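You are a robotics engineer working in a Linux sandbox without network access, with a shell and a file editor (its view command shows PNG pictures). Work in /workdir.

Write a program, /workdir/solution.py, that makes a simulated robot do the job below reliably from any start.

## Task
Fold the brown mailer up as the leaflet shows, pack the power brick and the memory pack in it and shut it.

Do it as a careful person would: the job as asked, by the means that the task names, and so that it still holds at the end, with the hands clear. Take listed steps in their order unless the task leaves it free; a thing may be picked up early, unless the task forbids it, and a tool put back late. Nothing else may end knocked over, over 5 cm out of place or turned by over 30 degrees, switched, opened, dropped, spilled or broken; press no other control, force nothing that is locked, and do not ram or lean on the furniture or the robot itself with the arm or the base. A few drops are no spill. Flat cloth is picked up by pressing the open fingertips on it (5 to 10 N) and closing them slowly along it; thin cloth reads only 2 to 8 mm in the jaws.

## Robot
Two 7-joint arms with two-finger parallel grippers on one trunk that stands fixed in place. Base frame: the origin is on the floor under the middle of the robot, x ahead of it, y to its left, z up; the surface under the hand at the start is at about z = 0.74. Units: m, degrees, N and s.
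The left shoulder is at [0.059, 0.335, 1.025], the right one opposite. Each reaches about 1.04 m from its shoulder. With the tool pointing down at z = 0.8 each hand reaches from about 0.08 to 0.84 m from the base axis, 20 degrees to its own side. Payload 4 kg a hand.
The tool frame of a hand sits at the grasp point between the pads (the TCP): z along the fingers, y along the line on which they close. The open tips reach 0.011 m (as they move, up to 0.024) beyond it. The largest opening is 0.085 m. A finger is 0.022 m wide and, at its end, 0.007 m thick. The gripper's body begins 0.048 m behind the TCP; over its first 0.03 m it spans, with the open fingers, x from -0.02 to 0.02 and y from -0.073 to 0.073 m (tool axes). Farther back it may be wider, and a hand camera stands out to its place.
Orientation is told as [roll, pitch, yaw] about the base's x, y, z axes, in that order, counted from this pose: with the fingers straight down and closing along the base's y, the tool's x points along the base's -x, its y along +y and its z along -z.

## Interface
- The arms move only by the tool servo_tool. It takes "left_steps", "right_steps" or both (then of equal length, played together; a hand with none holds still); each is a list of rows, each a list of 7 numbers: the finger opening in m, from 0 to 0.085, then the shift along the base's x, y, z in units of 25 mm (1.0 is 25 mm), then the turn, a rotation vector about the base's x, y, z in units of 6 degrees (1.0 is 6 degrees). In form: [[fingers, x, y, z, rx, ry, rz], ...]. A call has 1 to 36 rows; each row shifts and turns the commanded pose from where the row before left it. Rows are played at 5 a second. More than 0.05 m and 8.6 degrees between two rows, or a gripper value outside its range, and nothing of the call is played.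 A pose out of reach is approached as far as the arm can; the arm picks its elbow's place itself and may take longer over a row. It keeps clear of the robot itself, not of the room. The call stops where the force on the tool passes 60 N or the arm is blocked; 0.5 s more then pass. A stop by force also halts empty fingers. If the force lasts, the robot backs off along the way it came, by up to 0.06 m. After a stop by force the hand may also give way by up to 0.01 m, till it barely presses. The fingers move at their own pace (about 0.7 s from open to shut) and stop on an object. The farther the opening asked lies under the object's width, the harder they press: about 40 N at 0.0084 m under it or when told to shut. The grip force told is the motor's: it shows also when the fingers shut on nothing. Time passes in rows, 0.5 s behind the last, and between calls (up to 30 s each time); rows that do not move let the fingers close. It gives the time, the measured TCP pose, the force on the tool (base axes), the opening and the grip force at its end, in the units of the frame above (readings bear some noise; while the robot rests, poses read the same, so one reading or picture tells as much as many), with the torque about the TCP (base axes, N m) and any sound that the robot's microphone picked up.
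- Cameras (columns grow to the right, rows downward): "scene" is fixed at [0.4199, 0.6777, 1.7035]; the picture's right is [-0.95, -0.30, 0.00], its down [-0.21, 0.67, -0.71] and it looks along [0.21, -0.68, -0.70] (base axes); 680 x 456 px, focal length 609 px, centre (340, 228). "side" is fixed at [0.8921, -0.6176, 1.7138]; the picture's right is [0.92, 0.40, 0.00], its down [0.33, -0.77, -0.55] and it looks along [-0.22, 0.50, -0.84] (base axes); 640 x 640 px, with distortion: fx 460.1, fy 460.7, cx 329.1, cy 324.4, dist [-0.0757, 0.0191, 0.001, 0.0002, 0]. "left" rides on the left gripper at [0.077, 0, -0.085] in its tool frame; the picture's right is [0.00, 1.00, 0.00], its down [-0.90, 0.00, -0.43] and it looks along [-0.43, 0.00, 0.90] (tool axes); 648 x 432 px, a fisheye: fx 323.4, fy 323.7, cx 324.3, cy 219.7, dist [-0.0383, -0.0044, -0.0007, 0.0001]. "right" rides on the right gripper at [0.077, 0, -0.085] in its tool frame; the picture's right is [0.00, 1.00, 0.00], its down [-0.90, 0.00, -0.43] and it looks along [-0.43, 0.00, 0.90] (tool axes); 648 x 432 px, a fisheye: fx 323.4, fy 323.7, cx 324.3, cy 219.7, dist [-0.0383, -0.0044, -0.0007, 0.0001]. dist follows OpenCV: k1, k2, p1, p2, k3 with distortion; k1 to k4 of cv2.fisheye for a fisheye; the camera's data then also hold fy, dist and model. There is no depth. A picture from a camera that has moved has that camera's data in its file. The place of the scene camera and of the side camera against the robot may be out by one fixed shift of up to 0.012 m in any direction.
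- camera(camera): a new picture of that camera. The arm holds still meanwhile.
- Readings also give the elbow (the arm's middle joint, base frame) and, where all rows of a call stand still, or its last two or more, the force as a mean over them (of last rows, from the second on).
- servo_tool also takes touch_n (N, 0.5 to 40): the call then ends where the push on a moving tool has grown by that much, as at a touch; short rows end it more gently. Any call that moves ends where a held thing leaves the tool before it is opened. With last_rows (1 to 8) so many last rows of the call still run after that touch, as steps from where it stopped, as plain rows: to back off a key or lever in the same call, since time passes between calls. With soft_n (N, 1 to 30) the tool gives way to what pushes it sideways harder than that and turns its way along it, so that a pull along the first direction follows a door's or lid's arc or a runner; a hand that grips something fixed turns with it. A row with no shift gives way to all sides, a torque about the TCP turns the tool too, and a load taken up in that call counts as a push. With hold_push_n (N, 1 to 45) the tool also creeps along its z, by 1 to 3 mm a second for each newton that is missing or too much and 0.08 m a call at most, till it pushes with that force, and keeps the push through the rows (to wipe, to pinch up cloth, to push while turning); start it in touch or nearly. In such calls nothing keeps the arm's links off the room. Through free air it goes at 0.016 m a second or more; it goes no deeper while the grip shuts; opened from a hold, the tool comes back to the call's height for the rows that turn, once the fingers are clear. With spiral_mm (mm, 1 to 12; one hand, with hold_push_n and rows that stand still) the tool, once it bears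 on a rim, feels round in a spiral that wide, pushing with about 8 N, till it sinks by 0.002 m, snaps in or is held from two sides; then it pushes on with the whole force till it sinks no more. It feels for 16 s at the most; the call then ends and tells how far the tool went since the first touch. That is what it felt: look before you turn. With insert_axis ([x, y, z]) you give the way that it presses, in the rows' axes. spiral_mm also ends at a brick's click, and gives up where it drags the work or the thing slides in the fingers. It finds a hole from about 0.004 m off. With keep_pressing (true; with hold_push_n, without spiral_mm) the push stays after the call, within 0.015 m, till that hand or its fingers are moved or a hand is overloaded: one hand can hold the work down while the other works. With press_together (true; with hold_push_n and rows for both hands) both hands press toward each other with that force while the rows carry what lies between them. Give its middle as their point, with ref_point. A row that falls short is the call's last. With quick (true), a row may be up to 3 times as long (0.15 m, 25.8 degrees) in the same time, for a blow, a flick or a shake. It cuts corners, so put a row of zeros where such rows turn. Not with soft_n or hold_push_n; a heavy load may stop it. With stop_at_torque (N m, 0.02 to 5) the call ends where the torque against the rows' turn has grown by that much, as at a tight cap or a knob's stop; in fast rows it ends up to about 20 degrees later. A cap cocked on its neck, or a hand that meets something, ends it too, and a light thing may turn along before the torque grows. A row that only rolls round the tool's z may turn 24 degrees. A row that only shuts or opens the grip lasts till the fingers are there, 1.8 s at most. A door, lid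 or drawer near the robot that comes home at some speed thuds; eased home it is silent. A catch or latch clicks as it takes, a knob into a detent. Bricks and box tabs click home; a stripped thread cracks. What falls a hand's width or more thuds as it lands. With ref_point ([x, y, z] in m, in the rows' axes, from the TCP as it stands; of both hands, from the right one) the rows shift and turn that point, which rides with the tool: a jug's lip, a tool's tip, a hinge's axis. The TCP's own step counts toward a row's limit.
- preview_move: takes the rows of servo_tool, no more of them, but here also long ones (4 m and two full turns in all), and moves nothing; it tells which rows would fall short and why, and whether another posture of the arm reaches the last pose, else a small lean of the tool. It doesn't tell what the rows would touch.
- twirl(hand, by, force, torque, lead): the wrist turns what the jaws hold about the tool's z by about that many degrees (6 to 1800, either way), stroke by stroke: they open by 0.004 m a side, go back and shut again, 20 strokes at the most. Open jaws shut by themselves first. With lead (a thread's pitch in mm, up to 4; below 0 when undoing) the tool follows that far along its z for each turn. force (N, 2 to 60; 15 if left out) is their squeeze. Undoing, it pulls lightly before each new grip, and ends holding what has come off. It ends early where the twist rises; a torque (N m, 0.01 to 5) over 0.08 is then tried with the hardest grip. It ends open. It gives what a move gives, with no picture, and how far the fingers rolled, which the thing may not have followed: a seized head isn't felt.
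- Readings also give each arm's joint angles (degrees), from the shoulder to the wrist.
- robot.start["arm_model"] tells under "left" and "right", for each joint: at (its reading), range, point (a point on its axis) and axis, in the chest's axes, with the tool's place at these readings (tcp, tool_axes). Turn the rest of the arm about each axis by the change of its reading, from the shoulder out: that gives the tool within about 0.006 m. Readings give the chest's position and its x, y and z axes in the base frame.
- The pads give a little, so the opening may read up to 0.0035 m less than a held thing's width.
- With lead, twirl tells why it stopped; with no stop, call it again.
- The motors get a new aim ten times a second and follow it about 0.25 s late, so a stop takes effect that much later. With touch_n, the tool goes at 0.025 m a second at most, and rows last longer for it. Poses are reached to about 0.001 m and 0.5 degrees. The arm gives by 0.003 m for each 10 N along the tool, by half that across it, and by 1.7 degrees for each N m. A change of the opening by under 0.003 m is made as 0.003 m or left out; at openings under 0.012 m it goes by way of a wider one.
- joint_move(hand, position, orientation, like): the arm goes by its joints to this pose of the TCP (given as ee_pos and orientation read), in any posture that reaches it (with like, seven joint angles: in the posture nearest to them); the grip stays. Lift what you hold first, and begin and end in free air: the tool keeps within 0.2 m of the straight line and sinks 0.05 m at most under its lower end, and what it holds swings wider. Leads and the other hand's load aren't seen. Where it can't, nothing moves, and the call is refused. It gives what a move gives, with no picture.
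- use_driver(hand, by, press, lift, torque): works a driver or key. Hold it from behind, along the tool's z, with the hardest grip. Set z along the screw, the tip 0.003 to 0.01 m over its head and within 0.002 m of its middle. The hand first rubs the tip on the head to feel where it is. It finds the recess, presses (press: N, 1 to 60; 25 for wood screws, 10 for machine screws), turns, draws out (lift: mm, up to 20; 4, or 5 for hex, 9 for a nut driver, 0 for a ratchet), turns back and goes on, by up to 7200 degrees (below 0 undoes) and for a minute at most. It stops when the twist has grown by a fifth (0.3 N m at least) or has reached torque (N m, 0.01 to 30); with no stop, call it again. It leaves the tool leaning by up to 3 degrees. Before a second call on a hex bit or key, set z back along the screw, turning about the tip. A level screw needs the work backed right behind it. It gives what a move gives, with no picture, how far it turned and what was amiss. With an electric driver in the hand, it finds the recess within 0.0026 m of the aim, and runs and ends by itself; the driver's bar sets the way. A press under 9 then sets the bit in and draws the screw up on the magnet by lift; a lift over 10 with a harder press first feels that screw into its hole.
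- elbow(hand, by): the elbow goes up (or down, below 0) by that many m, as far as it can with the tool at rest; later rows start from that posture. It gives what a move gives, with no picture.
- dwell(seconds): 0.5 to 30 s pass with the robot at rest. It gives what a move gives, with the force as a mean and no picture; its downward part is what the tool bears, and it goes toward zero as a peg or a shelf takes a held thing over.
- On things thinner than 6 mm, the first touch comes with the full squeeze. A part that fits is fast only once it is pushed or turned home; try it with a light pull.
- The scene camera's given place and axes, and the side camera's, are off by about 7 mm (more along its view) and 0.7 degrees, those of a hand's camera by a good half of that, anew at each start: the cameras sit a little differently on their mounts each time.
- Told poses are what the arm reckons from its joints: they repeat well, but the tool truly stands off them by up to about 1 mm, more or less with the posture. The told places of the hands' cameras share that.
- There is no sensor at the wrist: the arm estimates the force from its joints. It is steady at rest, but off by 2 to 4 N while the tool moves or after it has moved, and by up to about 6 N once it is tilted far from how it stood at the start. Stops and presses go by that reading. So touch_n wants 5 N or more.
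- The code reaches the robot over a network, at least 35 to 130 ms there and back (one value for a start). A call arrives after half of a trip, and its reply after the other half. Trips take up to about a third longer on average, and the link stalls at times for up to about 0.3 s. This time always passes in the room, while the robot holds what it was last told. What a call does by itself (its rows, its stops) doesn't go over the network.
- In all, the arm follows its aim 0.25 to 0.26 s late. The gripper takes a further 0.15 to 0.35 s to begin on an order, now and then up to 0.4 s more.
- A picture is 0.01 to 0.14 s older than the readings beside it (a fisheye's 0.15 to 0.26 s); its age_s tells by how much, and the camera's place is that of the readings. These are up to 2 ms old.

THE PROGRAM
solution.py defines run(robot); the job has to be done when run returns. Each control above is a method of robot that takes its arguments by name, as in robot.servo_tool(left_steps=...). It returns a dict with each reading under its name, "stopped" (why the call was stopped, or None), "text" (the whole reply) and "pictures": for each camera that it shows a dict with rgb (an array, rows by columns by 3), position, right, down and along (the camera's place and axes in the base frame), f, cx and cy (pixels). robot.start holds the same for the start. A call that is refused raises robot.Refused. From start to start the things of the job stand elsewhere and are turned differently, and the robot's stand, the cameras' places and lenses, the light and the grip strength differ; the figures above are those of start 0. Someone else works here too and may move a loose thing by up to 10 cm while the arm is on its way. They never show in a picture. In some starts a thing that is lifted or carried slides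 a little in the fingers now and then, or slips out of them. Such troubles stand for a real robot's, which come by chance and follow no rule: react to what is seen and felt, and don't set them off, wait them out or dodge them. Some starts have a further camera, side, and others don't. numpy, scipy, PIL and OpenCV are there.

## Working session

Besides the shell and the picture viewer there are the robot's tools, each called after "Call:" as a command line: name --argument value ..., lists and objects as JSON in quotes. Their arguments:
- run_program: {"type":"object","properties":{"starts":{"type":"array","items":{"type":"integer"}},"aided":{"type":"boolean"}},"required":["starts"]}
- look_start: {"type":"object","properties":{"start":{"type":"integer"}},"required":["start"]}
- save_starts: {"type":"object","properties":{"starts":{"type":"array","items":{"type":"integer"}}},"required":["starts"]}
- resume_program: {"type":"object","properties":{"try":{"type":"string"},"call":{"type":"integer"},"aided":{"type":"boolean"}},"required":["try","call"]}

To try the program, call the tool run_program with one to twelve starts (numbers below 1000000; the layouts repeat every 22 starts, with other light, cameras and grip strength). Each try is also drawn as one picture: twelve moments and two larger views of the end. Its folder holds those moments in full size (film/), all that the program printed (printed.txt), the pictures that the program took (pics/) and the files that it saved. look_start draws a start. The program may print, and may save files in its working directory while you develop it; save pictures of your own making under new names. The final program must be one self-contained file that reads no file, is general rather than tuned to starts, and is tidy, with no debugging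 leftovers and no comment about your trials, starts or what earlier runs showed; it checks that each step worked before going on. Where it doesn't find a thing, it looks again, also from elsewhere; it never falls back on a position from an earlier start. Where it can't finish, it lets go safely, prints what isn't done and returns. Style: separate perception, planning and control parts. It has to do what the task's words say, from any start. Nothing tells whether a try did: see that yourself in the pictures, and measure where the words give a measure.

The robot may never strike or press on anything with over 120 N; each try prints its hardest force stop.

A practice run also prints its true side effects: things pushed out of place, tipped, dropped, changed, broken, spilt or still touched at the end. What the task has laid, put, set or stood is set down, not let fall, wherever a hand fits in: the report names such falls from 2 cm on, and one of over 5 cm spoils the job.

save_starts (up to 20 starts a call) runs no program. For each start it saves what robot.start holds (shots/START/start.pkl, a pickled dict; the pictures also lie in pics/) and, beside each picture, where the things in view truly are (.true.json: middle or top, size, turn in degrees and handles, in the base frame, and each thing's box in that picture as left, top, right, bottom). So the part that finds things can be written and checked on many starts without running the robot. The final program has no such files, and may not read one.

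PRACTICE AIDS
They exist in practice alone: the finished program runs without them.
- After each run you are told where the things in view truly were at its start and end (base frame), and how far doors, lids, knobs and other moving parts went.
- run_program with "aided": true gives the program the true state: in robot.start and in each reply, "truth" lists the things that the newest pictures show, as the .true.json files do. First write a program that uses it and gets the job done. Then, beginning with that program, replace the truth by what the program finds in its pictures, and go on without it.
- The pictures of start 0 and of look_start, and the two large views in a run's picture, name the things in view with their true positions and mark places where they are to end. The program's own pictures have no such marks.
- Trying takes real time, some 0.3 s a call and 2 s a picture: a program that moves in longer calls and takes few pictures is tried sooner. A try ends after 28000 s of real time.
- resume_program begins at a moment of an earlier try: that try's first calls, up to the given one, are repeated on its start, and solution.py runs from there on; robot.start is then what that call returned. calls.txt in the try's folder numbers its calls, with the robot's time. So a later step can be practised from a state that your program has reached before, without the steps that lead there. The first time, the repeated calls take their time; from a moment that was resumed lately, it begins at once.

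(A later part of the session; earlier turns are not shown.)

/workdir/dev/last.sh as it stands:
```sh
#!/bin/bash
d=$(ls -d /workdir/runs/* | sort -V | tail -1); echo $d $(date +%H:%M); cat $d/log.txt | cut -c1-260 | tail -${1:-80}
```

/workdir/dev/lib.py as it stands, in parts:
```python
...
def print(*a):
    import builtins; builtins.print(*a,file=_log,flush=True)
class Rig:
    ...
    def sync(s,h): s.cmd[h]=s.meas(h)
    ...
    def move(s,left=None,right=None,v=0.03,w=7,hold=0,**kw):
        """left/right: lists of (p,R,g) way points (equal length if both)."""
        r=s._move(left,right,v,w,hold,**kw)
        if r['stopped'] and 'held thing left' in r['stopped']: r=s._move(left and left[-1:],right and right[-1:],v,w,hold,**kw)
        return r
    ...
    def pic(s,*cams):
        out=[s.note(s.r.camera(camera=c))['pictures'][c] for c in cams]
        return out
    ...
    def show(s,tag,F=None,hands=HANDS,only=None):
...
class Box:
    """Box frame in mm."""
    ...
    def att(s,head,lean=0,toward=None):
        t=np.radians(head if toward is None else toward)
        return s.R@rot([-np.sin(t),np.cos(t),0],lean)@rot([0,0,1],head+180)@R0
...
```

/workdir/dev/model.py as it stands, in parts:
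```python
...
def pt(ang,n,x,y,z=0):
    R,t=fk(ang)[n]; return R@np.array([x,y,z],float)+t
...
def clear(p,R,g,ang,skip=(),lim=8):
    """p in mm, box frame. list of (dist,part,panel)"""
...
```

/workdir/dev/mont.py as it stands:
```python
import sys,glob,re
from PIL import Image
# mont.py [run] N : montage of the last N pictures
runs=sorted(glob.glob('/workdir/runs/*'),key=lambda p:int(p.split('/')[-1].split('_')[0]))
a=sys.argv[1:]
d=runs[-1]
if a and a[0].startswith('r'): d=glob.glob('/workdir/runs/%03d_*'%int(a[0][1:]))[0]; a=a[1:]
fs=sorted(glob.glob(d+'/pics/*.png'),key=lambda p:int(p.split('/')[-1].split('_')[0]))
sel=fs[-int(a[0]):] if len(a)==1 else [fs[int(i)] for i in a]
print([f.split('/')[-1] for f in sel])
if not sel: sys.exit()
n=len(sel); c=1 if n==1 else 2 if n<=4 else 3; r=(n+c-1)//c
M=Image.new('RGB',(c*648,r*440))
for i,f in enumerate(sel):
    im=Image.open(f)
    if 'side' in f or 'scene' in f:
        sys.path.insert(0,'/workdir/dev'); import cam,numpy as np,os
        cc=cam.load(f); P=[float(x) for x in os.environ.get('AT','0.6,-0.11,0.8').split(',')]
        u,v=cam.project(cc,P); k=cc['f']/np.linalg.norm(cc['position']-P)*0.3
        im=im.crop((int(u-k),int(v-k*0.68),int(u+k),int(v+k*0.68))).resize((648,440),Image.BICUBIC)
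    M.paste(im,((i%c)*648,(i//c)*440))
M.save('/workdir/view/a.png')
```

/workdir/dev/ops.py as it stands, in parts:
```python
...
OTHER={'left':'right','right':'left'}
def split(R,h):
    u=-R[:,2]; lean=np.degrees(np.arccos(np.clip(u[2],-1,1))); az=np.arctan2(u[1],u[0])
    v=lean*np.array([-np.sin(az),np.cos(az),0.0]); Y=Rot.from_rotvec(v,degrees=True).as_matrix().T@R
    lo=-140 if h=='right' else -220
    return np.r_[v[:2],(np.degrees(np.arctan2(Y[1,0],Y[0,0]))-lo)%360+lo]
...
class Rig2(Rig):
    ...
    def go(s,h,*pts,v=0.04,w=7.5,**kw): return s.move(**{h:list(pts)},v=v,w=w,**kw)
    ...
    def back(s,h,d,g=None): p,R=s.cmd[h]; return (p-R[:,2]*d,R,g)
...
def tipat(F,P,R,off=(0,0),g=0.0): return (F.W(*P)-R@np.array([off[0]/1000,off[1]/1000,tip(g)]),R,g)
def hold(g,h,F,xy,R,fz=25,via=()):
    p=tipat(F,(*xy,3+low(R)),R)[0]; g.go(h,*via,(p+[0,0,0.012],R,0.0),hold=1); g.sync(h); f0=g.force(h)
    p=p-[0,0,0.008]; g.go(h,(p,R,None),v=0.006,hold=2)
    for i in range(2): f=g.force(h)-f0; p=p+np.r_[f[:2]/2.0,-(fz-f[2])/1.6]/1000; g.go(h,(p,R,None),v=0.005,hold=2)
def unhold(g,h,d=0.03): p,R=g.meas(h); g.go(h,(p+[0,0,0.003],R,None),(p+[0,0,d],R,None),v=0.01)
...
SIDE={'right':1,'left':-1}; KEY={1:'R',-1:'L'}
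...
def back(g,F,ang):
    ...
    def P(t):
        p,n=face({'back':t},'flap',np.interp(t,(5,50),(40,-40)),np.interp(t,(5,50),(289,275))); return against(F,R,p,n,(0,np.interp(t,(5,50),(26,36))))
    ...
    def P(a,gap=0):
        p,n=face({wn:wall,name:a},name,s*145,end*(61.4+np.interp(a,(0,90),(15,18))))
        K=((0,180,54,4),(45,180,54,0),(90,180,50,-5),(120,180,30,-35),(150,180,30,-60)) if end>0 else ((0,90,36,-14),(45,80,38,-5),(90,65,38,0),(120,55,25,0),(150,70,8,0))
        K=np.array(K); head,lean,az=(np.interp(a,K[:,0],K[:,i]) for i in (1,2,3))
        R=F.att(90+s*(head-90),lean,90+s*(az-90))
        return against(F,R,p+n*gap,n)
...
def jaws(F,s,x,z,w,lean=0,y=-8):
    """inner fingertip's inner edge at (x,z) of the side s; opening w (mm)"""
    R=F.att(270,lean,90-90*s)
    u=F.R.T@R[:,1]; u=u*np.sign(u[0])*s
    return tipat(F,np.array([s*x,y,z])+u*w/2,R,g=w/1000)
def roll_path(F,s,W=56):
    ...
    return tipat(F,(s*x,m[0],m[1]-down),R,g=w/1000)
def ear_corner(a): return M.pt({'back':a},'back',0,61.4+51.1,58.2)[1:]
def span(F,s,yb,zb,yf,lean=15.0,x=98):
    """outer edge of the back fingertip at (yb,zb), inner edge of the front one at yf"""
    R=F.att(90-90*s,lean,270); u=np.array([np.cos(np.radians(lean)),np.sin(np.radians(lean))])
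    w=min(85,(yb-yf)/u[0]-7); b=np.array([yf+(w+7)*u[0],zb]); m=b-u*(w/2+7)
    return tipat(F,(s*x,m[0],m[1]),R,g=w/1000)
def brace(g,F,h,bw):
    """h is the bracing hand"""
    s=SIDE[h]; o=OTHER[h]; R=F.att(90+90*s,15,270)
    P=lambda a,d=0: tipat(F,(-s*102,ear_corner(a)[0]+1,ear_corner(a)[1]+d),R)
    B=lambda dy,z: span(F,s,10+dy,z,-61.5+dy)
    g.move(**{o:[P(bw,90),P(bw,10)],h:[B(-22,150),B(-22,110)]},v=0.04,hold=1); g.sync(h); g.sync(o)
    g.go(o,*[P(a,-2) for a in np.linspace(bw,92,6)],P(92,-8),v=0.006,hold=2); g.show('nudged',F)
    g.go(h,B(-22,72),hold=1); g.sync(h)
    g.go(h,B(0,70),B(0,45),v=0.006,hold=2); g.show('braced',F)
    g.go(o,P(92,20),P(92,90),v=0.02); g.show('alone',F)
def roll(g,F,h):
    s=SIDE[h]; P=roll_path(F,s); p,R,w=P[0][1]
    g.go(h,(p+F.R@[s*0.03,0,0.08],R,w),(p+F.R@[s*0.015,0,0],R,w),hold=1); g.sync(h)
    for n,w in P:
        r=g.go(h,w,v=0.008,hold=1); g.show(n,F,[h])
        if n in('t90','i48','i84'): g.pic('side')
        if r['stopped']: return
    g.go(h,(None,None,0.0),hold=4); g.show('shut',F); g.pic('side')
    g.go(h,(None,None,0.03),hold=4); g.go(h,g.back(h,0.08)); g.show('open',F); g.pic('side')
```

Call:
resume_program --try "035_start0" --call 133 --aided true

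```text
start 0: the program ran to its end; ended at 423 s after 35 calls; force stops 0; side effects: none; picture: runs/038_start0/film.png
truly, at the start (base frame, m): brown mailer middle [0.594, -0.115, 0.741], turned -87.0 degrees; power brick middle [0.768, 0.203, 0.752], turned 158.0 degrees; brown mailer inside top [0.598, -0.114, 0.743], turned -87.0 degrees; memory pack middle [0.815, -0.488, 0.749], turned 138.0 degrees; brown mailer right inner wall middle [0.604, -0.326, 0.741], turned to 0.0 degrees (shut 90.0, open 0.0); brown mailer right wall top middle [0.602, -0.289, 0.741], turned to 0.0 degrees (shut 90.0, open 0.0); brown mailer right front ear middle [0.506, -0.246, 0.741], turned to -0.0 degrees (shut 90.0, open 0.0); brown mailer right outer wall middle [0.6, -0.252, 0.741], turned to 0.0 degrees (shut 90.0, open 0.0); brown mailer right back ear middle [0.694, -0.238, 0.741], turned to 0.0 degrees (shut 90.0, open 0.0); brown mailer front wall middle [0.499, -0.119, 0.741], turned to 0.0 degrees (shut 90.0, open 0.0); brown mailer right lid wing middle [0.789, -0.223, 0.741], turned to 0.0 degrees (shut 90.0, open 0.0)
truly, at the end (base frame, m): brown mailer middle [0.584, 0.216, 0.741], turned -100.0 degrees; power brick middle [0.761, 0.471, 0.752], turned -180.0 degrees; brown mailer inside top [0.588, 0.216, 0.743], turned -100.0 degrees; memory pack middle [0.815, -0.488, 0.749], turned 138.0 degrees; brown mailer right front ear middle [0.524, 0.122, 0.78], turned to 84.2 degrees (shut 90.0, open 0.0); brown mailer right outer wall middle [0.561, 0.087, 0.761], turned to 34.8 degrees (shut 90.0, open 0.0); brown mailer right wall top middle [0.556, 0.057, 0.782], turned to -1.6 degrees (shut 90.0, open 0.0); brown mailer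 front wall middle [0.515, 0.228, 0.774], turned to 76.3 degrees (shut 90.0, open 0.0); brown mailer right back ear middle [0.611, 0.108, 0.781], turned to 85.6 degrees (shut 90.0, open 0.0); brown mailer right inner wall middle [0.55, 0.026, 0.802], turned to -1.6 degrees (shut 90.0, open 0.0); brown mailer back wall middle [0.655, 0.204, 0.774], turned to 71.7 degrees (shut 90.0, open 0.0); brown mailer right lid wing middle [0.664, 0.083, 0.864], turned to 0.0 degrees (shut 90.0, open 0.0); brown mailer lid middle [0.684, 0.199, 0.863], turned to 0.2 degrees (shut 90.0, open 0.0); brown mailer left front ear middle [0.56, 0.324, 0.78], turned to 85.4 degrees (shut 90.0, open 0.0); brown mailer left back ear middle [0.646, 0.308, 0.781], turned to 86.2 degrees (shut 90.0, open 0.0); brown mailer left outer wall middle [0.606, 0.343, 0.764], turned to 41.2 degrees (shut 90.0, open 0.0)
truly, parts that move: brown mailer right inner wall turns from 90 (shut) to 0 (open) degrees: 0 at the start, -1.6 to 1.7 on the way, -1.6 at the end; brown mailer right wall top turns from 90 (shut) to 0 (open) degrees: 0 at the start, -1.7 to 1.7 on the way, -1.6 at the end; brown mailer right front ear turns from 90 (shut) to 0 (open) degrees: -0 at the start, -0 to 86.5 on the way, 84.2 at the end; brown mailer right outer wall turns from 90 (shut) to 0 (open) degrees: 0 at the start, 0 to 59.8 on the way, 34.8 at the end; brown mailer right back ear turns from 90 (shut) to 0 (open) degrees: 0 at the start, 0 to 88.3 on the way, 85.6 at the end; brown mailer front wall turns from 90 (shut) to 0 (open) degrees: 0 at the start, 0 to 78 on the way, 76.3 at the end; brown mailer right lid wing turns from 90 (shut) to 0 (open) degrees: 0 at the start, 0 to 0 on the way, 0 at the end; brown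 mailer left inner wall turns from 90 (shut) to 0 (open) degrees: 1.4 at the start, 1.3 to 1.4 on the way, 1.3 at the end
```

```bash
cd /workdir; dev/last.sh; AT=0.55,0.03,0.8 python dev/mont.py 6
```

```text
/workdir/runs/038_start0 02:31
[2] 378s nudged: L(-97.3,-56.0,116.3) f(2,0,1) g68 R(101.0,-3.2,71.8) f(1,-2,13) g0 M(1,1,1;-89,0) LBE=88 LFE=86 LOW=46 RBE=88 RFE=86 ROW=42
[4] 381s braced: L(-98.5,-34.1,51.2) f(1,0,-0) g68 R(101.4,-2.7,71.6) f(1,-0,12) g0 M(1,7,1;-92,0) FW=78 LBE=88 LFE=86 LOW=45 RBE=88 RFE=86 ROW=42
[5] 383s alone: L(-98.4,-33.8,51.2) f(1,0,0) g68 R(102.5,-3.4,163.7) f(-2,-0,0) g0 M(1,7,1;-92,0) FW=76 LBE=87 LFE=86 LOW=45 RBE=86 RFE=84 ROW=42
[9] 394s o40: R(233.9,-8.3,59.4) f(-0,0,0) g56 M(1,7,1;-92,0) BW=76 FW=76 LBE=87 LFE=86 LOW=45 RBE=86 RFE=84 ROW=42
[10] 396s o50: R(219.4,-8.0,76.8) f(0,-2,-0) g56 M(1,6,1;-93,0) FW=76 LBE=87 LFE=86 LOW=45 RBE=86 RFE=84 ROW=50
[11] 397s o60: R(203.0,-8.2,92.8) f(-1,-1,1) g56 M(-2,6,2;-93,0) FW=76 LBE=87 LFE=86 LOW=45 RBE=86 RFE=84 ROW=59
[12] 398s o70: R(185.0,-8.1,106.2) f(-2,-1,-1) g56 M(-19,8,5;-94,2) FW=76 LBE=87 LFE=86 LOW=45 RBE=86 RFE=84 ROW=59
[13] 400s o80: R(165.8,-7.5,115.8) f(-0,-1,-1) g56 M(-39,11,6;-95,2) BW=75 FW=76 LBE=87 LFE=86 LOW=44 RBE=86 RFE=84 ROW=60
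[14] 401s o90: R(145.3,-7.7,122.2) f(-1,-0,1) g56 M(-61,14,6;-96,3) BW=75 FW=76 LBE=87 LFE=86 LOW=44 RBE=86 RFE=84 ROW=60
[15] 402s t15: R(131.6,-7.3,123.3) f(0,-1,1) g56 M(-80,16,2;-97,0) BW=75 FW=76 LBE=86 LFE=86 LOW=44 RBE=86 RFE=84 ROW=59 RWT=2
[16] 404s t30: R(119.2,-7.5,121.7) f(-0,-0,2) g56 M(-97,19,2;-98,0) BW=74 FW=76 LBE=86 LFE=86 LOW=44 RBE=86 RFE=84 ROW=56 RWT=2
[17] 405s t45: R(107.4,-7.9,116.8) f(0,-0,0) g56 M(-120,22,1;-98,0) BW=74 FW=76 LBE=86 LFE=86 LOW=42 RBE=86 RFE=84 RIW=2 ROW=51 RWT=2
[18] 406s t60: R(98.7,-8.3,109.6) f(-0,1,0) g56 M(-141,26,1;-99,0) BW=73 FW=76 LBE=86 LFE=86 LOW=42 RBE=86 RFE=84 ROW=44
[19] 407s t75: R(91.5,-7.9,100.6) f(-0,2,1) g56 M(-157,30,1;-100,0) BW=72 FW=76 LBE=86 LFE=86 LOW=41 RBE=86 RFE=84 ROW=38
[20] 408s t90: R(90.2,-8.0,87.2) f(3,-1,2) g56 M(-168,32,1;-100,0) BW=72 FW=76 LBE=86 LFE=86 LOW=41 RBE=86 RFE=84 ROW=32
[22] 410s i12: R(86.9,-8.1,81.3) f(-0,-1,3) g53 M(-174,32,1;-100,0) BW=72 FW=76 LBE=86 LFE=85 LOW=41 RBE=86 RFE=84 ROW=29
[23] 411s i24: R(86.3,-7.5,74.5) f(0,-0,2) g50 M(-177,33,1;-100,0) BW=72 FW=76 LBE=86 LFE=85 LOW=41 RBE=86 RFE=84 ROW=26
[24] 412s i36: R(86.9,-8.2,68.4) f(0,1,3) g46 M(-177,33,1;-100,0) BW=72 FW=76 LBE=86 LFE=85 LOW=41 RBE=86 RFE=84 ROW=23 RWT=-2
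[25] 413s i48: R(88.3,-7.7,63.7) f(-1,-1,1) g39 M(-177,33,1;-100,0) BW=72 FW=76 LBE=86 LFE=85 LOW=41 RBE=86 RFE=84 RIW=-2 ROW=35 RWT=-2
[27] 414s i60: R(90.4,-8.0,59.7) f(-1,-0,3) g30 M(-177,33,1;-100,0) BW=72 FW=76 LBE=86 LFE=85 LOW=41 RBE=86 RFE=84 RIW=-2 ROW=35 RWT=-2
[28] 416s i72: R(93.6,-7.7,57.8) f(-1,-0,2) g23 M(-177,33,1;-100,0) BW=72 FW=76 LBE=86 LFE=85 LOW=41 RBE=86 RFE=84 RIW=-2 ROW=35 RWT=-2
[29] 417s i84: R(98.3,-7.9,56.6) f(-3,0,1) g15 M(-177,33,1;-100,0) BW=72 FW=76 LBE=86 LFE=85 LOW=41 RBE=86 RFE=84 RIW=-2 ROW=35 RWT=-2
[31] 419s shut: L(-98.2,-33.8,51.3) f(1,-0,-2) g68 R(98.3,-7.8,56.6) f(-3,-0,1) g0 M(-177,33,1;-100,0) BW=72 FW=76 LBE=86 LFE=85 LOW=41 RBE=86 RFE=84 RIW=-2 ROW=35 RWT=-2
[34] 423s open: L(-98.3,-33.8,51.3) f(1,-0,-1) g68 R(97.6,-8.0,136.5) f(-2,-1,0) g30 M(-177,33,1;-100,0) BW=72 FW=76 LBE=86 LFE=85 LOW=41 RBE=86 RFE=84 RIW=-2 ROW=35 RWT=-2
['180_side.png', '196_side.png', '201_side.png', '206_side.png', '208_side.png', '211_side.png']
```

```bash
cd /workdir; python - <<'E'
s=open('dev/ops.py').read()
a=s.index("    B=lambda dy,z: span(F,s,10+dy"); b=s.index("    g.go(o,P(92,20),P(92,90)")
s=s[:a]+'''    B=lambda w,z,dy=0: span(F,s,10+dy,z,10+dy-(w+7)*np.cos(np.radians(15)))
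    g.move(**{o:[P(bw,90),P(bw,10)],h:[B(85,150,-12),B(85,110,-12)]},v=0.04,hold=1); g.sync(h); g.sync(o)
    g.go(o,*[P(a,-2) for a in np.linspace(bw,92,6)],P(92,-6),v=0.006,hold=2); g.show('nudged',F)
    g.go(h,B(85,88,-10),B(85,62),v=0.02,hold=1); g.sync(h)
    g.go(h,B(85,45),v=0.006,hold=2); g.show('landed',F)
    for w in (80.5,76,71.5,67): g.go(h,B(w,45),hold=2); g.show('closing',F,[h])
'''+s[b:]
s=s.replace("        if r['stopped']: return\n    g.go(h,(None,None,0.0),hold=4)","        if r['stopped'] or np.linalg.norm(np.array(g.truth['brown mailer']['centre'][:2])-F.c[:2])>0.012: return\n    g.go(h,(None,None,0.0),hold=4)")
open('dev/ops.py','w').write(s)
E
```

```text
(no output)
```

Call:
resume_program --try "035_start0" --call 133 --aided true

```text
start 0: the program ran to its end; ended at 404 s after 17 calls; force stops 0; side effects: mailer right inner is still touched; picture: runs/039_start0/film.png
truly, at the start (base frame, m): brown mailer middle [0.594, -0.115, 0.741], turned -87.0 degrees; power brick middle [0.768, 0.203, 0.752], turned 158.0 degrees; brown mailer inside top [0.598, -0.114, 0.743], turned -87.0 degrees; memory pack middle [0.815, -0.488, 0.749], turned 138.0 degrees; brown mailer right inner wall middle [0.604, -0.326, 0.741], turned to 0.0 degrees (shut 90.0, open 0.0); brown mailer right wall top middle [0.602, -0.289, 0.741], turned to 0.0 degrees (shut 90.0, open 0.0); brown mailer right front ear middle [0.506, -0.246, 0.741], turned to -0.0 degrees (shut 90.0, open 0.0); brown mailer right outer wall middle [0.6, -0.252, 0.741], turned to 0.0 degrees (shut 90.0, open 0.0); brown mailer right back ear middle [0.694, -0.238, 0.741], turned to 0.0 degrees (shut 90.0, open 0.0); brown mailer front wall middle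 [0.499, -0.119, 0.741], turned to 0.0 degrees (shut 90.0, open 0.0); brown mailer right lid wing middle [0.789, -0.223, 0.741], turned to 0.0 degrees (shut 90.0, open 0.0)
truly, at the end (base frame, m): brown mailer middle [0.558, 0.059, 0.744], turned -93.0 degrees; power brick middle [0.761, 0.471, 0.752], turned -180.0 degrees; brown mailer inside top [0.562, 0.059, 0.746], turned -93.0 degrees; memory pack middle [0.815, -0.488, 0.749], turned 138.0 degrees; brown mailer left front ear middle [0.521, 0.164, 0.78], turned to 85.8 degrees (shut 90.0, open 0.0); brown mailer right inner wall middle [0.551, -0.095, 0.843], turned to 1.3 degrees (shut 90.0, open 0.0); brown mailer left outer wall middle [0.564, 0.187, 0.765], turned to 44.3 degrees (shut 90.0, open 0.0); brown mailer right wall top middle [0.552, -0.079, 0.81], turned to 1.3 degrees (shut 90.0, open 0.0); brown mailer front wall middle [0.489, 0.063, 0.777], turned to 77.0 degrees (shut 90.0, open 0.0); brown mailer left wall top middle [0.565, 0.215, 0.79], turned to 1.2 degrees (shut 90.0, open 0.0); brown mailer left back ear middle [0.606, 0.16, 0.78], turned to 86.6 degrees (shut 90.0, open 0.0); brown mailer right outer wall middle [0.552, -0.061, 0.777], turned to 59.2 degrees (shut 90.0, open 0.0); brown mailer left inner wall middle [0.567, 0.241, 0.816], turned to 1.2 degrees (shut 90.0, open 0.0); brown mailer right front ear middle [0.511, -0.04, 0.785], turned to 85.8 degrees (shut 90.0, open 0.0); brown mailer right back ear middle [0.597, -0.044, 0.786], turned to 86.0 degrees (shut 90.0, open 0.0); brown mailer right lid wing middle [0.647, -0.059, 0.872], turned to 0.0 degrees (shut 90.0, open 0.0)
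truly, parts that move: brown mailer right inner wall turns from 90 (shut) to 0 (open) degrees: 0 at the start, 0 to 1.3 on the way, 1.3 at the end; brown mailer right wall top turns from 90 (shut) to 0 (open) degrees: 0 at the start, 0 to 1.3 on the way, 1.3 at the end; brown mailer right front ear turns from 90 (shut) to 0 (open) degrees: -0 at the start, -0 to 86.6 on the way, 85.8 at the end; brown mailer right outer wall turns from 90 (shut) to 0 (open) degrees: 0 at the start, 0 to 59.2 on the way, 59.2 at the end; brown mailer right back ear turns from 90 (shut) to 0 (open) degrees: 0 at the start, 0 to 88.2 on the way, 86 at the end; brown mailer front wall turns from 90 (shut) to 0 (open) degrees: 0 at the start, 0 to 78 on the way, 77 at the end; brown mailer right lid wing turns from 90 (shut) to 0 (open) degrees: 0 at the start, 0 to 0 on the way, 0 at the end; brown mailer left inner wall turns from 90 (shut) to 0 (open) degrees: 1.4 at the start, 1.2 to 1.4 on the way, 1.2 at the end
```

```bash
cd /workdir; dev/last.sh; AT=0.55,0.03,0.8 python dev/mont.py 6
```

```text
/workdir/runs/039_start0 02:33
[2] 378s nudged: L(-97.7,-53.4,107.8) f(2,0,1) g85 R(100.7,-3.6,72.6) f(1,-1,11) g0 M(0,1,1;-90,0) LBE=88 LFE=86 LOW=46 RBE=88 RFE=86 ROW=41
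[4] 381s landed: L(-98.2,-38.8,49.2) f(-2,-1,10) g86 R(100.6,-4.0,71.9) f(-2,0,8) g0 M(1,1,1;-90,0) FW=77 LBE=88 LFE=86 LOW=46 RBE=88 RFE=87 ROW=41
[5] 382s closing: L(-98.0,-37.1,51.1) f(-1,-1,10) g82 M(1,1,1;-90,0) FW=77 LBE=88 LFE=86 LOW=46 RBE=88 RFE=87 ROW=41
[6] 383s closing: L(-98.0,-35.3,53.1) f(-1,-1,9) g78 M(1,1,1;-90,0) FW=78 LBE=88 LFE=86 LOW=46 RBE=88 RFE=87 ROW=41
[7] 384s closing: L(-97.3,-35.6,52.4) f(1,-4,8) g73 M(1,2,1;-90,0) FW=78 LBE=88 LFE=86 LOW=45 RBE=88 RFE=86 ROW=41
   !  stopped in row 3 (left hand): the held thing left the tool; the commanded pose is now the measured one
[9] 387s closing: L(-97.9,-33.8,50.7) f(1,-0,-0) g66 M(1,5,1;-91,0) FW=77 LBE=88 LFE=86 LOW=45 RBE=88 RFE=86 ROW=41
[10] 389s alone: L(-97.9,-33.8,51.2) f(1,-0,0) g66 R(101.2,-3.8,167.4) f(-0,-1,-0) g0 M(1,5,1;-91,0) FW=77 LBE=88 LFE=86 LOW=45
[14] 400s o40: R(233.7,-8.0,59.5) f(-0,-1,1) g56 M(1,5,1;-91,0) BW=76 FW=77 LBE=87 LFE=86 LOW=45 RBE=86 RFE=86 ROW=41
[15] 401s o50: R(219.7,-8.0,75.8) f(-2,-1,1) g56 M(1,5,1;-92,0) BW=76 FW=77 LBE=87 LFE=86 LOW=45 RBE=86 RFE=86 ROW=50
[16] 402s o60: R(203.4,-8.5,93.1) f(-1,-3,0) g56 M(-3,5,2;-92,0) FW=77 LBE=87 LFE=86 LOW=45 RBE=86 RFE=86 ROW=58
[17] 404s o70: R(185.1,-8.2,105.6) f(-1,-1,0) g56 M(-20,7,4;-93,2) FW=77 LBE=87 LFE=86 LOW=44 RBE=86 RFE=86 ROW=59
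['185_side.png']
```

```bash
cd /workdir; python - <<'E'
s=open('dev/ops.py').read()
a=s.index("    B=lambda w,z,dy=0"); b=s.index("    g.go(o,P(92,20),P(92,90)")
s=s[:a]+'''    B=lambda yf,z: span(F,s,200,z,yf,lean=8)
    g.move(**{o:[P(bw,90),P(bw,10)],h:[B(-90,150),B(-90,110)]},v=0.04,hold=1); g.sync(h); g.sync(o)
    g.go(o,*[P(a,-2) for a in np.linspace(bw,92,6)],P(92,-15),v=0.006,hold=2); g.show('nudged',F)
    g.go(h,B(-90,71),v=0.02,hold=1); g.sync(h)
    g.go(h,B(-62,69),v=0.006,hold=1); g.show('front up',F)
    g.go(h,B(-62,52),v=0.006,hold=2); g.show('landed',F)
'''+s[b:]
open('dev/ops.py','w').write(s)
E
```

```text
(no output)
```

Call:
resume_program --try "035_start0" --call 133 --aided true

```text
start 0: the program ran to its end; ended at 402 s after 15 calls; force stops 0; side effects: mailer right inner is still touched; picture: runs/040_start0/film.png
truly, at the start (base frame, m): brown mailer middle [0.594, -0.115, 0.741], turned -87.0 degrees; power brick middle [0.768, 0.203, 0.752], turned 158.0 degrees; brown mailer inside top [0.598, -0.114, 0.743], turned -87.0 degrees; memory pack middle [0.815, -0.488, 0.749], turned 138.0 degrees; brown mailer right inner wall middle [0.604, -0.326, 0.741], turned to 0.0 degrees (shut 90.0, open 0.0); brown mailer right wall top middle [0.602, -0.289, 0.741], turned to 0.0 degrees (shut 90.0, open 0.0); brown mailer right front ear middle [0.506, -0.246, 0.741], turned to -0.0 degrees (shut 90.0, open 0.0); brown mailer right outer wall middle [0.6, -0.252, 0.741], turned to 0.0 degrees (shut 90.0, open 0.0); brown mailer right back ear middle [0.694, -0.238, 0.741], turned to 0.0 degrees (shut 90.0, open 0.0); brown mailer front wall middle [0.499, -0.119, 0.741], turned to 0.0 degrees (shut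 90.0, open 0.0); brown mailer right lid wing middle [0.789, -0.223, 0.741], turned to 0.0 degrees (shut 90.0, open 0.0)
truly, at the end (base frame, m): brown mailer middle [0.566, 0.098, 0.749], turned -96.0 degrees; power brick middle [0.761, 0.471, 0.752], turned -180.0 degrees; brown mailer inside top [0.57, 0.098, 0.75], turned -96.0 degrees; memory pack middle [0.815, -0.488, 0.749], turned 138.0 degrees; brown mailer front wall middle [0.498, 0.109, 0.782], turned to 77.7 degrees (shut 90.0, open 0.0); brown mailer right inner wall middle [0.548, -0.053, 0.853], turned to 0.7 degrees (shut 90.0, open 0.0); brown mailer left front ear middle [0.536, 0.207, 0.779], turned to 85.7 degrees (shut 90.0, open 0.0); brown mailer right wall top middle [0.55, -0.037, 0.82], turned to 1.0 degrees (shut 90.0, open 0.0); brown mailer left outer wall middle [0.58, 0.227, 0.764], turned to 44.7 degrees (shut 90.0, open 0.0); brown mailer left back ear middle [0.62, 0.197, 0.78], turned to 86.5 degrees (shut 90.0, open 0.0); brown mailer right outer wall middle [0.552, -0.02, 0.787], turned to 58.3 degrees (shut 90.0, open 0.0); brown mailer back wall middle [0.635, 0.093, 0.782], turned to 76.1 degrees (shut 90.0, open 0.0); brown mailer left wall top middle [0.583, 0.255, 0.788], turned to 1.2 degrees (shut 90.0, open 0.0); brown mailer right front ear middle [0.513, 0.004, 0.794], turned to 83.4 degrees (shut 90.0, open 0.0); brown mailer right back ear middle [0.597, -0.004, 0.794], turned to 86.2 degrees (shut 90.0, open 0.0); brown mailer right lid wing middle [0.645, -0.019, 0.882], turned to 0.3 degrees (shut 90.0, open 0.0)
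truly, parts that move: brown mailer right inner wall turns from 90 (shut) to 0 (open) degrees: 0 at the start, -0.2 to 1.9 on the way, 0.7 at the end; brown mailer right wall top turns from 90 (shut) to 0 (open) degrees: 0 at the start, 0 to 2.2 on the way, 1 at the end; brown mailer right front ear turns from 90 (shut) to 0 (open) degrees: -0 at the start, -0 to 86.5 on the way, 83.4 at the end; brown mailer right outer wall turns from 90 (shut) to 0 (open) degrees: 0 at the start, 0 to 67.8 on the way, 58.3 at the end; brown mailer right back ear turns from 90 (shut) to 0 (open) degrees: 0 at the start, 0 to 88.9 on the way, 86.2 at the end; brown mailer front wall turns from 90 (shut) to 0 (open) degrees: 0 at the start, 0 to 78.3 on the way, 77.7 at the end; brown mailer right lid wing turns from 90 (shut) to 0 (open) degrees: 0 at the start, 0 to 0.3 on the way, 0.3 at the end; brown mailer left inner wall turns from 90 (shut) to 0 (open) degrees: 1.4 at the start, 1.3 to 1.4 on the way, 1.3 at the end
```

```bash
cd /workdir; dev/last.sh; AT=0.55,0.03,0.8 python dev/mont.py 6
```

```text
/workdir/runs/040_start0 02:35
[2] 378s nudged: L(-98.0,-49.0,113.8) f(2,0,1) g85 R(99.7,-2.9,71.7) f(1,-5,21) g0 M(0,1,1;-90,0) LBE=88 LFE=86 LOW=46 RBE=88 RFE=86 ROW=39
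[4] 381s front up: L(-98.3,-22.6,72.6) f(-1,-3,-1) g85 R(99.6,-1.3,71.7) f(-0,-4,20) g0 M(0,8,2;-92,0) LBE=88 LFE=86 LOW=45 RBE=88 RFE=86 ROW=39
[5] 382s landed: L(-97.5,-19.8,59.3) f(-0,-1,7) g86 R(99.3,-1.2,71.7) f(-1,-3,20) g0 M(0,8,1;-92,0) FW=78 LBE=88 LFE=86 LOW=45 RBE=88 RFE=85 ROW=39
[6] 384s alone: L(-97.6,-19.8,58.9) f(-0,-1,7) g86 R(102.7,-3.8,164.7) f(-1,-1,-2) g0 M(0,8,1;-93,0) FW=78 LBE=88 LFE=86 LOW=45
[10] 395s o40: R(233.5,-7.2,59.1) f(-1,-0,2) g56 M(0,8,1;-93,0) BW=92 FW=78 LBE=88 LFE=86 LOW=45 RFE=81 ROW=41
[11] 397s o50: R(218.7,-7.3,76.5) f(-0,-0,-1) g56 M(0,8,1;-93,0) FW=78 LBE=88 LFE=86 LOW=45 RFE=81 ROW=50
[12] 398s o60: R(203.2,-7.2,92.6) f(-2,0,-0) g56 M(0,8,2;-93,0) FW=78 LBE=88 LFE=86 LOW=45 RFE=81 ROW=60
[13] 400s o70: R(185.1,-7.4,105.9) f(-0,-1,-0) g56 M(-1,8,5;-93,2) FW=78 LBE=89 LFE=86 LOW=45 RBE=89 RFE=83 RIW=2 ROW=66 RWT=2
[14] 401s o80: R(166.3,-7.3,115.7) f(1,-2,1) g56 M(-3,7,16;-94,8) FW=78 LBE=89 LFE=86 LOW=45 RBE=89 RFE=83 ROW=68
[15] 402s o90: R(145.0,-7.5,121.3) f(1,-1,1) g56 M(-59,15,9;-96,4) BW=76 FW=78 LBE=86 LFE=86 LOW=45 RBE=86 RFE=83 ROW=58
['181_side.png']
```

```bash
cd /workdir; python - <<'E'
s=open('dev/ops.py').read()
a=s.index("def ear_corner(a)")
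s=s[:a]+'''def pinch_pose(F,s,fw,bw,down=0,x=102):
    """both fingertips on the top edges of the ears of side s"""
    b=M.pt({'back':bw},'back',0,61.4+65.0,31.0)[1:]; f=M.pt({'front':fw},'front',0,-61.4-59.8,42.5)[1:]
    d=b-f; lean=np.degrees(np.arctan2(d[1],d[0])); R=F.att(90-90*s,lean,270)
    w=min(85,np.linalg.norm(d)-14); m=(b+f)/2
    return tipat(F,(s*x,m[0],m[1]-down),R,g=w/1000)
def brace(g,F,h,fw,bw):
    s=SIDE[h]
    g.go(h,pinch_pose(F,s,fw,bw,-50),hold=4); g.go(h,pinch_pose(F,s,fw,bw,-6),hold=1); g.sync(h)
    g.go(h,pinch_pose(F,s,fw,bw,9),v=0.006,hold=2); g.show('landed',F)
    for t in np.linspace(0,1,9)[1:]:
        g.go(h,pinch_pose(F,s,fw+(92-fw)*t,bw+(90-bw)*t,9),hold=1); g.show('drag',F,[h])
def roll(g,F,h,fw=None,bw=None):
    s=SIDE[h]; o=OTHER[h]; P=roll_path(F,s); p,R,w=P[0][1]; RH=F.att(90+90*s)
    hold(g,o,F,(-60*s,-8),RH,via=[tipat(F,(-60*s,-8,130),RH)])
    g.go(h,(p+F.R@[s*0.03,0,0.08],R,w),(p+F.R@[s*0.015,0,0],R,w),hold=1); g.sync(h)
    g.go(h,*[w for n,w in P[:11]],v=0.012,hold=1); g.show('half',F)
    if fw: unhold(g,o,0.1); g.show('unheld',F); brace(g,F,o,fw,bw); g.pic('side')
    for n,w in P[11:]:
        r=g.go(h,w,v=0.008,hold=1); g.show(n,F,[h])
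        if n in('t90','i48','i84'): g.pic('side')
        if r['stopped'] or np.linalg.norm(np.array(g.truth['brown mailer']['centre'][:2])-F.c[:2])>0.012: return
    g.go(h,(None,None,0.0),hold=4); g.show('shut',F); g.pic('side')
    g.go(h,(None,None,0.03),hold=4); g.go(h,g.back(h,0.08)); g.show('open',F); g.pic('side')
'''
open('dev/ops.py','w').write(s)
E
cat > /tmp/t.py <<'E'
import sys; sys.path.insert(0,'/workdir/dev')
import ops,lib; from ops import *; from fake import Fake; from builtins import print
F=Box(0,0,0,0)
def chk(w,ang,skip=(),lim=10): return M.clear(w[0]*1000,w[1],w[2]*1000,ang,skip,lim)
for fw,bw in ((78,68),(82,76),(86,83),(90,88),(92,90)):
    hp=pinch_pose(F,-1,fw,bw); print(fw,bw,np.round(hp[0]*1000),round(hp[2]*1000),np.round(split(hp[1],'left')),chk(hp,{'front':fw,'back':bw,'bearL':87,'fearL':87,'outerL':45}))
print([n for n,w in roll_path(F,1)][:11])
E
python /tmp/t.py
cat > solution.py <<'E'
import sys; sys.path.insert(0,'/workdir/dev')
from ops import *
from lib import print
def run(robot):
    g=Rig2(robot); g.g['right']=g.g['left']=0.0; F=Box(0.551,0.039,-90); h='right'; o='left'; s=1
    g.strict=False
    roll(g,F,h,78,68)
E
```

```text
78 68 [-102.   12.   86.] 75 [   3.   -0. -180.] [(-2, 'pad', 'bearL'), (-1, 'pad', 'fearL')]
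82 76 [-102.    8.   88.] 61 [   4.   -0. -180.] [(-2, 'pad', 'bearL'), (-1, 'pad', 'fearL')]
86 83 [-102.    6.   88.] 48 [   5.   -0. -180.] [(-2, 'pad', 'bearL'), (-1, 'pad', 'fearL'), (6, 'knuck', 'lid'), (6, 'knuck', 'wingL')]
90 88 [-102.    4.   87.] 38 [   7.   -0. -180.] [(-1, 'knuck', 'lid'), (-1, 'knuck', 'wingL'), (-1, 'pad', 'bearL'), (-1, 'pad', 'fearL')]
92 90 [-102.    3.   86.] 34 [   8.   -0. -180.] [(-3, 'knuck', 'lid'), (-3, 'knuck', 'wingL'), (-1, 'pad', 'bearL'), (-1, 'pad', 'fearL')]
['o40', 'o50', 'o60', 'o70', 'o80', 'o90', 't15', 't30', 't45', 't60', 't75']
```

Call:
resume_program --try "035_start0" --call 133 --aided true

```text
start 0: the program ran to its end; ended at 428 s after 36 calls; force stops 0; side effects: mailer left front ear is still touched; mailer left back ear is still touched; mailer left dust is still touched; picture: runs/041_start0/film.png
truly, at the start (base frame, m): brown mailer middle [0.594, -0.115, 0.741], turned -87.0 degrees; power brick middle [0.768, 0.203, 0.752], turned 158.0 degrees; brown mailer inside top [0.598, -0.114, 0.743], turned -87.0 degrees; memory pack middle [0.815, -0.488, 0.749], turned 138.0 degrees; brown mailer right inner wall middle [0.604, -0.326, 0.741], turned to 0.0 degrees (shut 90.0, open 0.0); brown mailer right wall top middle [0.602, -0.289, 0.741], turned to 0.0 degrees (shut 90.0, open 0.0); brown mailer right front ear middle [0.506, -0.246, 0.741], turned to -0.0 degrees (shut 90.0, open 0.0); brown mailer right outer wall middle [0.6, -0.252, 0.741], turned to 0.0 degrees (shut 90.0, open 0.0); brown mailer right back ear middle [0.694, -0.238, 0.741], turned to 0.0 degrees (shut 90.0, open 0.0); brown mailer front wall middle [0.499, -0.119, 0.741], turned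 to 0.0 degrees (shut 90.0, open 0.0); brown mailer right lid wing middle [0.789, -0.223, 0.741], turned to 0.0 degrees (shut 90.0, open 0.0)
truly, at the end (base frame, m): brown mailer middle [0.552, 0.038, 0.742], turned -90.0 degrees; power brick middle [0.761, 0.471, 0.752], turned -180.0 degrees; brown mailer inside top [0.556, 0.038, 0.744], turned -90.0 degrees; memory pack middle [0.815, -0.488, 0.749], turned 138.0 degrees; brown mailer left back ear middle [0.585, 0.14, 0.774], turned to 87.1 degrees (shut 90.0, open 0.0); brown mailer right inner wall middle [0.553, -0.074, 0.82], turned to 41.2 degrees (shut 90.0, open 0.0); brown mailer left front ear middle [0.516, 0.141, 0.775], turned to 83.5 degrees (shut 90.0, open 0.0); brown mailer left outer wall middle [0.551, 0.167, 0.764], turned to 42.2 degrees (shut 90.0, open 0.0); brown mailer left wall top middle [0.551, 0.195, 0.789], turned to 1.1 degrees (shut 90.0, open 0.0); brown mailer right lid wing middle [0.614, -0.078, 0.872], turned to 0.0 degrees (shut 90.0, open 0.0); brown mailer left lid wing middle [0.613, 0.157, 0.87], turned to -0.6 degrees (shut 90.0, open 0.0); brown mailer left inner wall middle [0.551, 0.221, 0.815], turned to 1.2 degrees (shut 90.0, open 0.0); brown mailer right wall top middle [0.553, -0.104, 0.801], turned to 57.3 degrees (shut 90.0, open 0.0); brown mailer right front ear middle [0.518, -0.063, 0.777], turned to 86.8 degrees (shut 90.0, open 0.0); brown mailer right outer wall middle [0.553, -0.085, 0.77], turned to 53.1 degrees (shut 90.0, open 0.0); brown mailer right back ear middle [0.586, -0.062, 0.775], turned to 87.7 degrees (shut 90.0, open 0.0)
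truly, parts that move: brown mailer right inner wall turns from 90 (shut) to 0 (open) degrees: 0 at the start, 0 to 74.5 on the way, 41.2 at the end; brown mailer right wall top turns from 90 (shut) to 0 (open) degrees: 0 at the start, 0 to 98.4 on the way, 57.3 at the end; brown mailer right front ear turns from 90 (shut) to 0 (open) degrees: -0 at the start, -0 to 106 on the way, 86.8 at the end; brown mailer right outer wall turns from 90 (shut) to 0 (open) degrees: 0 at the start, 0 to 93.5 on the way, 53.1 at the end; brown mailer right back ear turns from 90 (shut) to 0 (open) degrees: 0 at the start, 0 to 105.9 on the way, 87.7 at the end; brown mailer front wall turns from 90 (shut) to 0 (open) degrees: 0 at the start, 0 to 78 on the way, 77.7 at the end; brown mailer right lid wing turns from 90 (shut) to 0 (open) degrees: 0 at the start, 0 to 0 on the way, 0 at the end; brown mailer left inner wall turns from 90 (shut) to 0 (open) degrees: 1.4 at the start, 1.2 to 1.4 on the way, 1.2 at the end
```

```bash
cd /workdir; dev/last.sh; AT=0.55,0.03,0.8 python dev/mont.py 6
```

```text
/workdir/runs/041_start0 02:39
[6] 390s half: L(-60.5,-8.5,26.5) f(1,-2,25) g0 R(92.0,-8.1,102.0) f(1,-2,4) g56 M(0,0,1;-90,0) BW=68 FW=78 LBE=87 LFE=86 LOW=46 RBE=106 RFE=106 RIW=17 ROW=94 RWT=52
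[7] 392s unheld: L(-60.8,-8.0,126.7) f(2,-0,-1) g0 R(91.8,-8.0,101.7) f(1,-2,3) g56 M(0,0,1;-90,0) FW=78 LBE=87 LFE=86 LOW=46 RBE=106 RFE=106 RIW=18 ROW=94 RWT=52
[10] 397s landed: L(-100.7,14.0,83.2) f(1,-0,9) g77 R(92.0,-8.1,101.4) f(1,-1,3) g56 M(0,0,1;-90,0) LBE=89 LFE=86 LOW=46 RBE=105 RFE=105 RIW=19 ROW=93 RWT=52
   !  stopped in row 2 (left hand): the held thing left the tool; the commanded pose is now the measured one
[12] 400s drag: L(-101.1,13.3,82.9) f(2,-0,9) g71 M(0,0,1;-90,0) LBE=89 LFE=85 LOW=46 RBE=103 RFE=106 RIW=18 ROW=93 RWT=52
[13] 401s drag: L(-101.7,12.0,82.2) f(1,1,7) g66 M(0,0,1;-90,0) LBE=88 LFE=84 LOW=46 RBE=102 RFE=105 RIW=18 ROW=92 RWT=54
[14] 402s drag: L(-101.6,11.4,82.2) f(1,0,6) g61 M(0,0,1;-90,0) LBE=88 LFE=84 LOW=46 RBE=100 RFE=102 RIW=17 ROW=91 RWT=55
[15] 404s drag: L(-101.5,9.5,82.0) f(2,-0,6) g54 M(0,0,1;-90,0) LBE=88 LFE=84 LOW=46 RBE=96 RFE=94 RIW=17 ROW=91 RWT=57
[16] 405s drag: L(-101.5,9.5,81.8) f(1,-0,6) g50 M(0,0,1;-90,0) LBE=88 LFE=85 LOW=46 RBE=91 RFE=91 RIW=17 ROW=90 RWT=57
[17] 407s drag: L(-102.1,7.6,82.1) f(0,-0,7) g45 M(0,0,1;-90,0) LBE=87 LFE=84 LOW=46 RBE=90 RFE=90 RIW=16 ROW=90 RWT=58
[18] 408s drag: L(-102.1,6.6,81.2) f(1,-0,7) g40 M(0,0,1;-90,0) LBE=87 LFE=84 LOW=46 RBE=90 RFE=90 RIW=16 ROW=90 RWT=58
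[19] 410s drag: L(-102.1,5.5,80.5) f(1,-0,7) g35 M(0,0,1;-90,0) LBE=87 LFE=84 LOW=45 RBE=90 RFE=90 RIW=16 ROW=90 RWT=58
[21] 411s t90: R(90.7,-8.2,88.7) f(-2,2,4) g56 M(0,0,1;-90,0) LBE=87 LFE=84 LOW=45 RBE=90 RFE=90 RIW=16 ROW=89 RWT=74
[23] 413s i12: R(86.8,-8.1,83.0) f(-0,-3,4) g54 M(0,0,1;-90,0) LBE=87 LFE=84 LOW=45 RBE=90 RFE=90 RIW=16 ROW=89 RWT=83
[24] 415s i24: R(85.6,-8.2,76.0) f(0,-0,3) g50 M(0,0,1;-90,0) LBE=87 LFE=84 LOW=45 RBE=90 RFE=90 RIW=15 ROW=90 RWT=94
[25] 416s i36: R(86.2,-8.1,69.4) f(-1,-2,4) g46 M(0,0,1;-90,0) LBE=87 LFE=84 LOW=45 RBE=90 RFE=90 RIW=23 ROW=89 RWT=98
[26] 417s i48: R(87.1,-7.8,64.5) f(-3,2,4) g39 M(0,0,1;-90,0) LBE=87 LFE=84 LOW=45 RBE=90 RFE=90 RIW=34 ROW=89 RWT=98
[28] 419s i60: R(90.3,-8.5,61.3) f(0,1,3) g31 M(0,0,1;-90,0) LBE=87 LFE=84 LOW=45 RBE=90 RFE=90 RIW=47 ROW=89 RWT=98
[29] 420s i72: R(94.7,-8.4,59.7) f(-1,1,4) g22 M(0,0,1;-90,0) LBE=87 LFE=84 LOW=45 RBE=90 RFE=90 RIW=61 ROW=90 RWT=98
[30] 422s i84: R(96.3,-8.2,58.6) f(-1,-0,5) g20 M(0,0,1;-90,0) LBE=87 LFE=84 LOW=45 RBE=90 RFE=90 RIW=69 ROW=89 RWT=94
[32] 424s shut: L(-102.0,5.8,80.3) f(2,-0,8) g35 R(96.7,-8.0,58.7) f(-2,1,6) g19 M(1,-0,1;-90,0) LBE=87 LFE=84 LOW=45 RBE=90 RFE=90 RIW=74 ROW=89 RWT=90
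[35] 428s open: L(-101.7,5.6,80.1) f(2,-1,7) g35 R(97.2,-8.1,136.6) f(1,0,1) g30 M(1,1,2;-90,0) LBE=87 LFE=84 LOW=42 RBE=88 RFE=87 RIW=41 ROW=53 RWT=57
['195_side.png', '197_side.png', '203_side.png', '207_side.png', '209_side.png', '212_side.png']
```

```bash
cd /workdir; cat runs/041_start0/calls.txt | tail -22 | cut -c1-150 | tr '\n' ';'
cat > solution.py <<'E'
import sys; sys.path.insert(0,'/workdir/dev')
from ops import *
from lib import print
def run(robot):
    g=Rig2(robot); g.g['left']=0.034; F=Box(0.551,0.039,-90); h='right'; o='left'; s=1
    g.strict=False; g.show('start',F)
    for al,r in ((36,45),(30,52),(24,58),(20,59)):
        a=np.radians(al); x=96.4-r*np.sin(a)-1.4*np.cos(a); z=68.4-r*np.cos(a)+1.4*np.sin(a)
        g.go(h,jaws(F,s,x,z,105.5-x),v=0.006,hold=1); g.show(f'al{al}',F,[h])
    g.pic('side')
    for w in (26,21,16,11,6,0):
        g.go(h,jaws(F,s,104.7-max(w,10),13,max(w,10))[:2]+(w/1000,),hold=3); g.show(f'w{w} {g.last["right_gripper_force"]}',F,[h])
    g.pic('side')
    g.go(h,(None,None,0.03),hold=4); g.go(h,g.back(h,0.1)); g.show('open',F); g.pic('side')
E
```

```text
148 403.8 s servo_tool;149 405.3 s servo_tool;150 406.8 s servo_tool;151 408.4 s servo_tool;152 409.9 s servo_tool;153 410.0 s camera;154 411.2 s servo_tool;155 411.3 s camera;156 412.9 s servo_tool;157 414.6 s servo_tool;158 415.6 s servo_tool;159 417.2 s servo_tool;160 417.2 s camera;161 418.8 s servo_tool;162 420.3 s servo_tool;163 421.9 s servo_tool;164 421.9 s camera;165 424.0 s servo_tool;166 424.1 s camera;167 426.6 s servo_tool;168 427.8 s servo_tool;169 427.9 s camera;
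```

Call:
resume_program --try "041_start0" --call 161 --aided true

```text
start 0: the program ran to its end; ended at 438 s after 15 calls; force stops 0; side effects: mailer left front ear is still touched; mailer left back ear is still touched; mailer lid is still touched; picture: runs/042_start0/film.png
truly, at the start (base frame, m): brown mailer middle [0.594, -0.115, 0.741], turned -87.0 degrees; power brick middle [0.768, 0.203, 0.752], turned 158.0 degrees; brown mailer inside top [0.598, -0.114, 0.743], turned -87.0 degrees; memory pack middle [0.815, -0.488, 0.749], turned 138.0 degrees; brown mailer right inner wall middle [0.604, -0.326, 0.741], turned to 0.0 degrees (shut 90.0, open 0.0); brown mailer right wall top middle [0.602, -0.289, 0.741], turned to 0.0 degrees (shut 90.0, open 0.0); brown mailer right front ear middle [0.506, -0.246, 0.741], turned to -0.0 degrees (shut 90.0, open 0.0); brown mailer right outer wall middle [0.6, -0.252, 0.741], turned to 0.0 degrees (shut 90.0, open 0.0); brown mailer right back ear middle [0.694, -0.238, 0.741], turned to 0.0 degrees (shut 90.0, open 0.0); brown mailer front wall middle [0.499, -0.119, 0.741], turned to 0.0 degrees (shut 90.0, open 0.0); brown mailer right lid wing middle [0.789, -0.223, 0.741], turned to 0.0 degrees (shut 90.0, open 0.0)
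truly, at the end (base frame, m): brown mailer middle [0.552, 0.039, 0.741], turned -90.0 degrees; power brick middle [0.761, 0.471, 0.752], turned -180.0 degrees; brown mailer inside top [0.556, 0.039, 0.743], turned -90.0 degrees; memory pack middle [0.815, -0.488, 0.749], turned 138.0 degrees; brown mailer left back ear middle [0.586, 0.14, 0.774], turned to 87.2 degrees (shut 90.0, open 0.0); brown mailer left front ear middle [0.517, 0.142, 0.775], turned to 83.2 degrees (shut 90.0, open 0.0); brown mailer left outer wall middle [0.552, 0.168, 0.764], turned to 41.1 degrees (shut 90.0, open 0.0); brown mailer left wall top middle [0.552, 0.196, 0.789], turned to 1.1 degrees (shut 90.0, open 0.0); brown mailer right wall top middle [0.552, -0.061, 0.81], turned to 78.4 degrees (shut 90.0, open 0.0); brown mailer right lid wing middle [0.613, -0.079, 0.87], turned to 0.0 degrees (shut 90.0, open 0.0); brown mailer left lid wing middle [0.613, 0.156, 0.87], turned to -0.4 degrees (shut 90.0, open 0.0); brown mailer left inner wall middle [0.552, 0.223, 0.814], turned to 1.2 degrees (shut 90.0, open 0.0); brown mailer right inner wall middle [0.552, -0.057, 0.777], turned to 100.9 degrees (shut 90.0, open 0.0); brown mailer right outer wall middle [0.552, -0.064, 0.776], turned to 89.7 degrees (shut 90.0, open 0.0); brown mailer right front ear middle [0.517, -0.061, 0.775], turned to 89.6 degrees (shut 90.0, open 0.0); brown mailer right back ear middle [0.585, -0.061, 0.774], turned to 89.6 degrees (shut 90.0, open 0.0)
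truly, parts that move: brown mailer right inner wall turns from 90 (shut) to 0 (open) degrees: 0 at the start, 0 to 108.8 on the way, 100.9 at the end; brown mailer right wall top turns from 90 (shut) to 0 (open) degrees: 0 at the start, 0 to 98.7 on the way, 78.4 at the end; brown mailer right front ear turns from 90 (shut) to 0 (open) degrees: -0 at the start, -0 to 106 on the way, 89.6 at the end; brown mailer right outer wall turns from 90 (shut) to 0 (open) degrees: 0 at the start, 0 to 93.5 on the way, 89.7 at the end; brown mailer right back ear turns from 90 (shut) to 0 (open) degrees: 0 at the start, 0 to 105.9 on the way, 89.6 at the end; brown mailer front wall turns from 90 (shut) to 0 (open) degrees: 0 at the start, 0 to 87.5 on the way, 87.5 at the end; brown mailer right lid wing turns from 90 (shut) to 0 (open) degrees: 0 at the start, 0 to 0 on the way, 0 at the end; brown mailer left inner wall turns from 90 (shut) to 0 (open) degrees: 1.4 at the start, 1.2 to 1.4 on the way, 1.2 at the end
```

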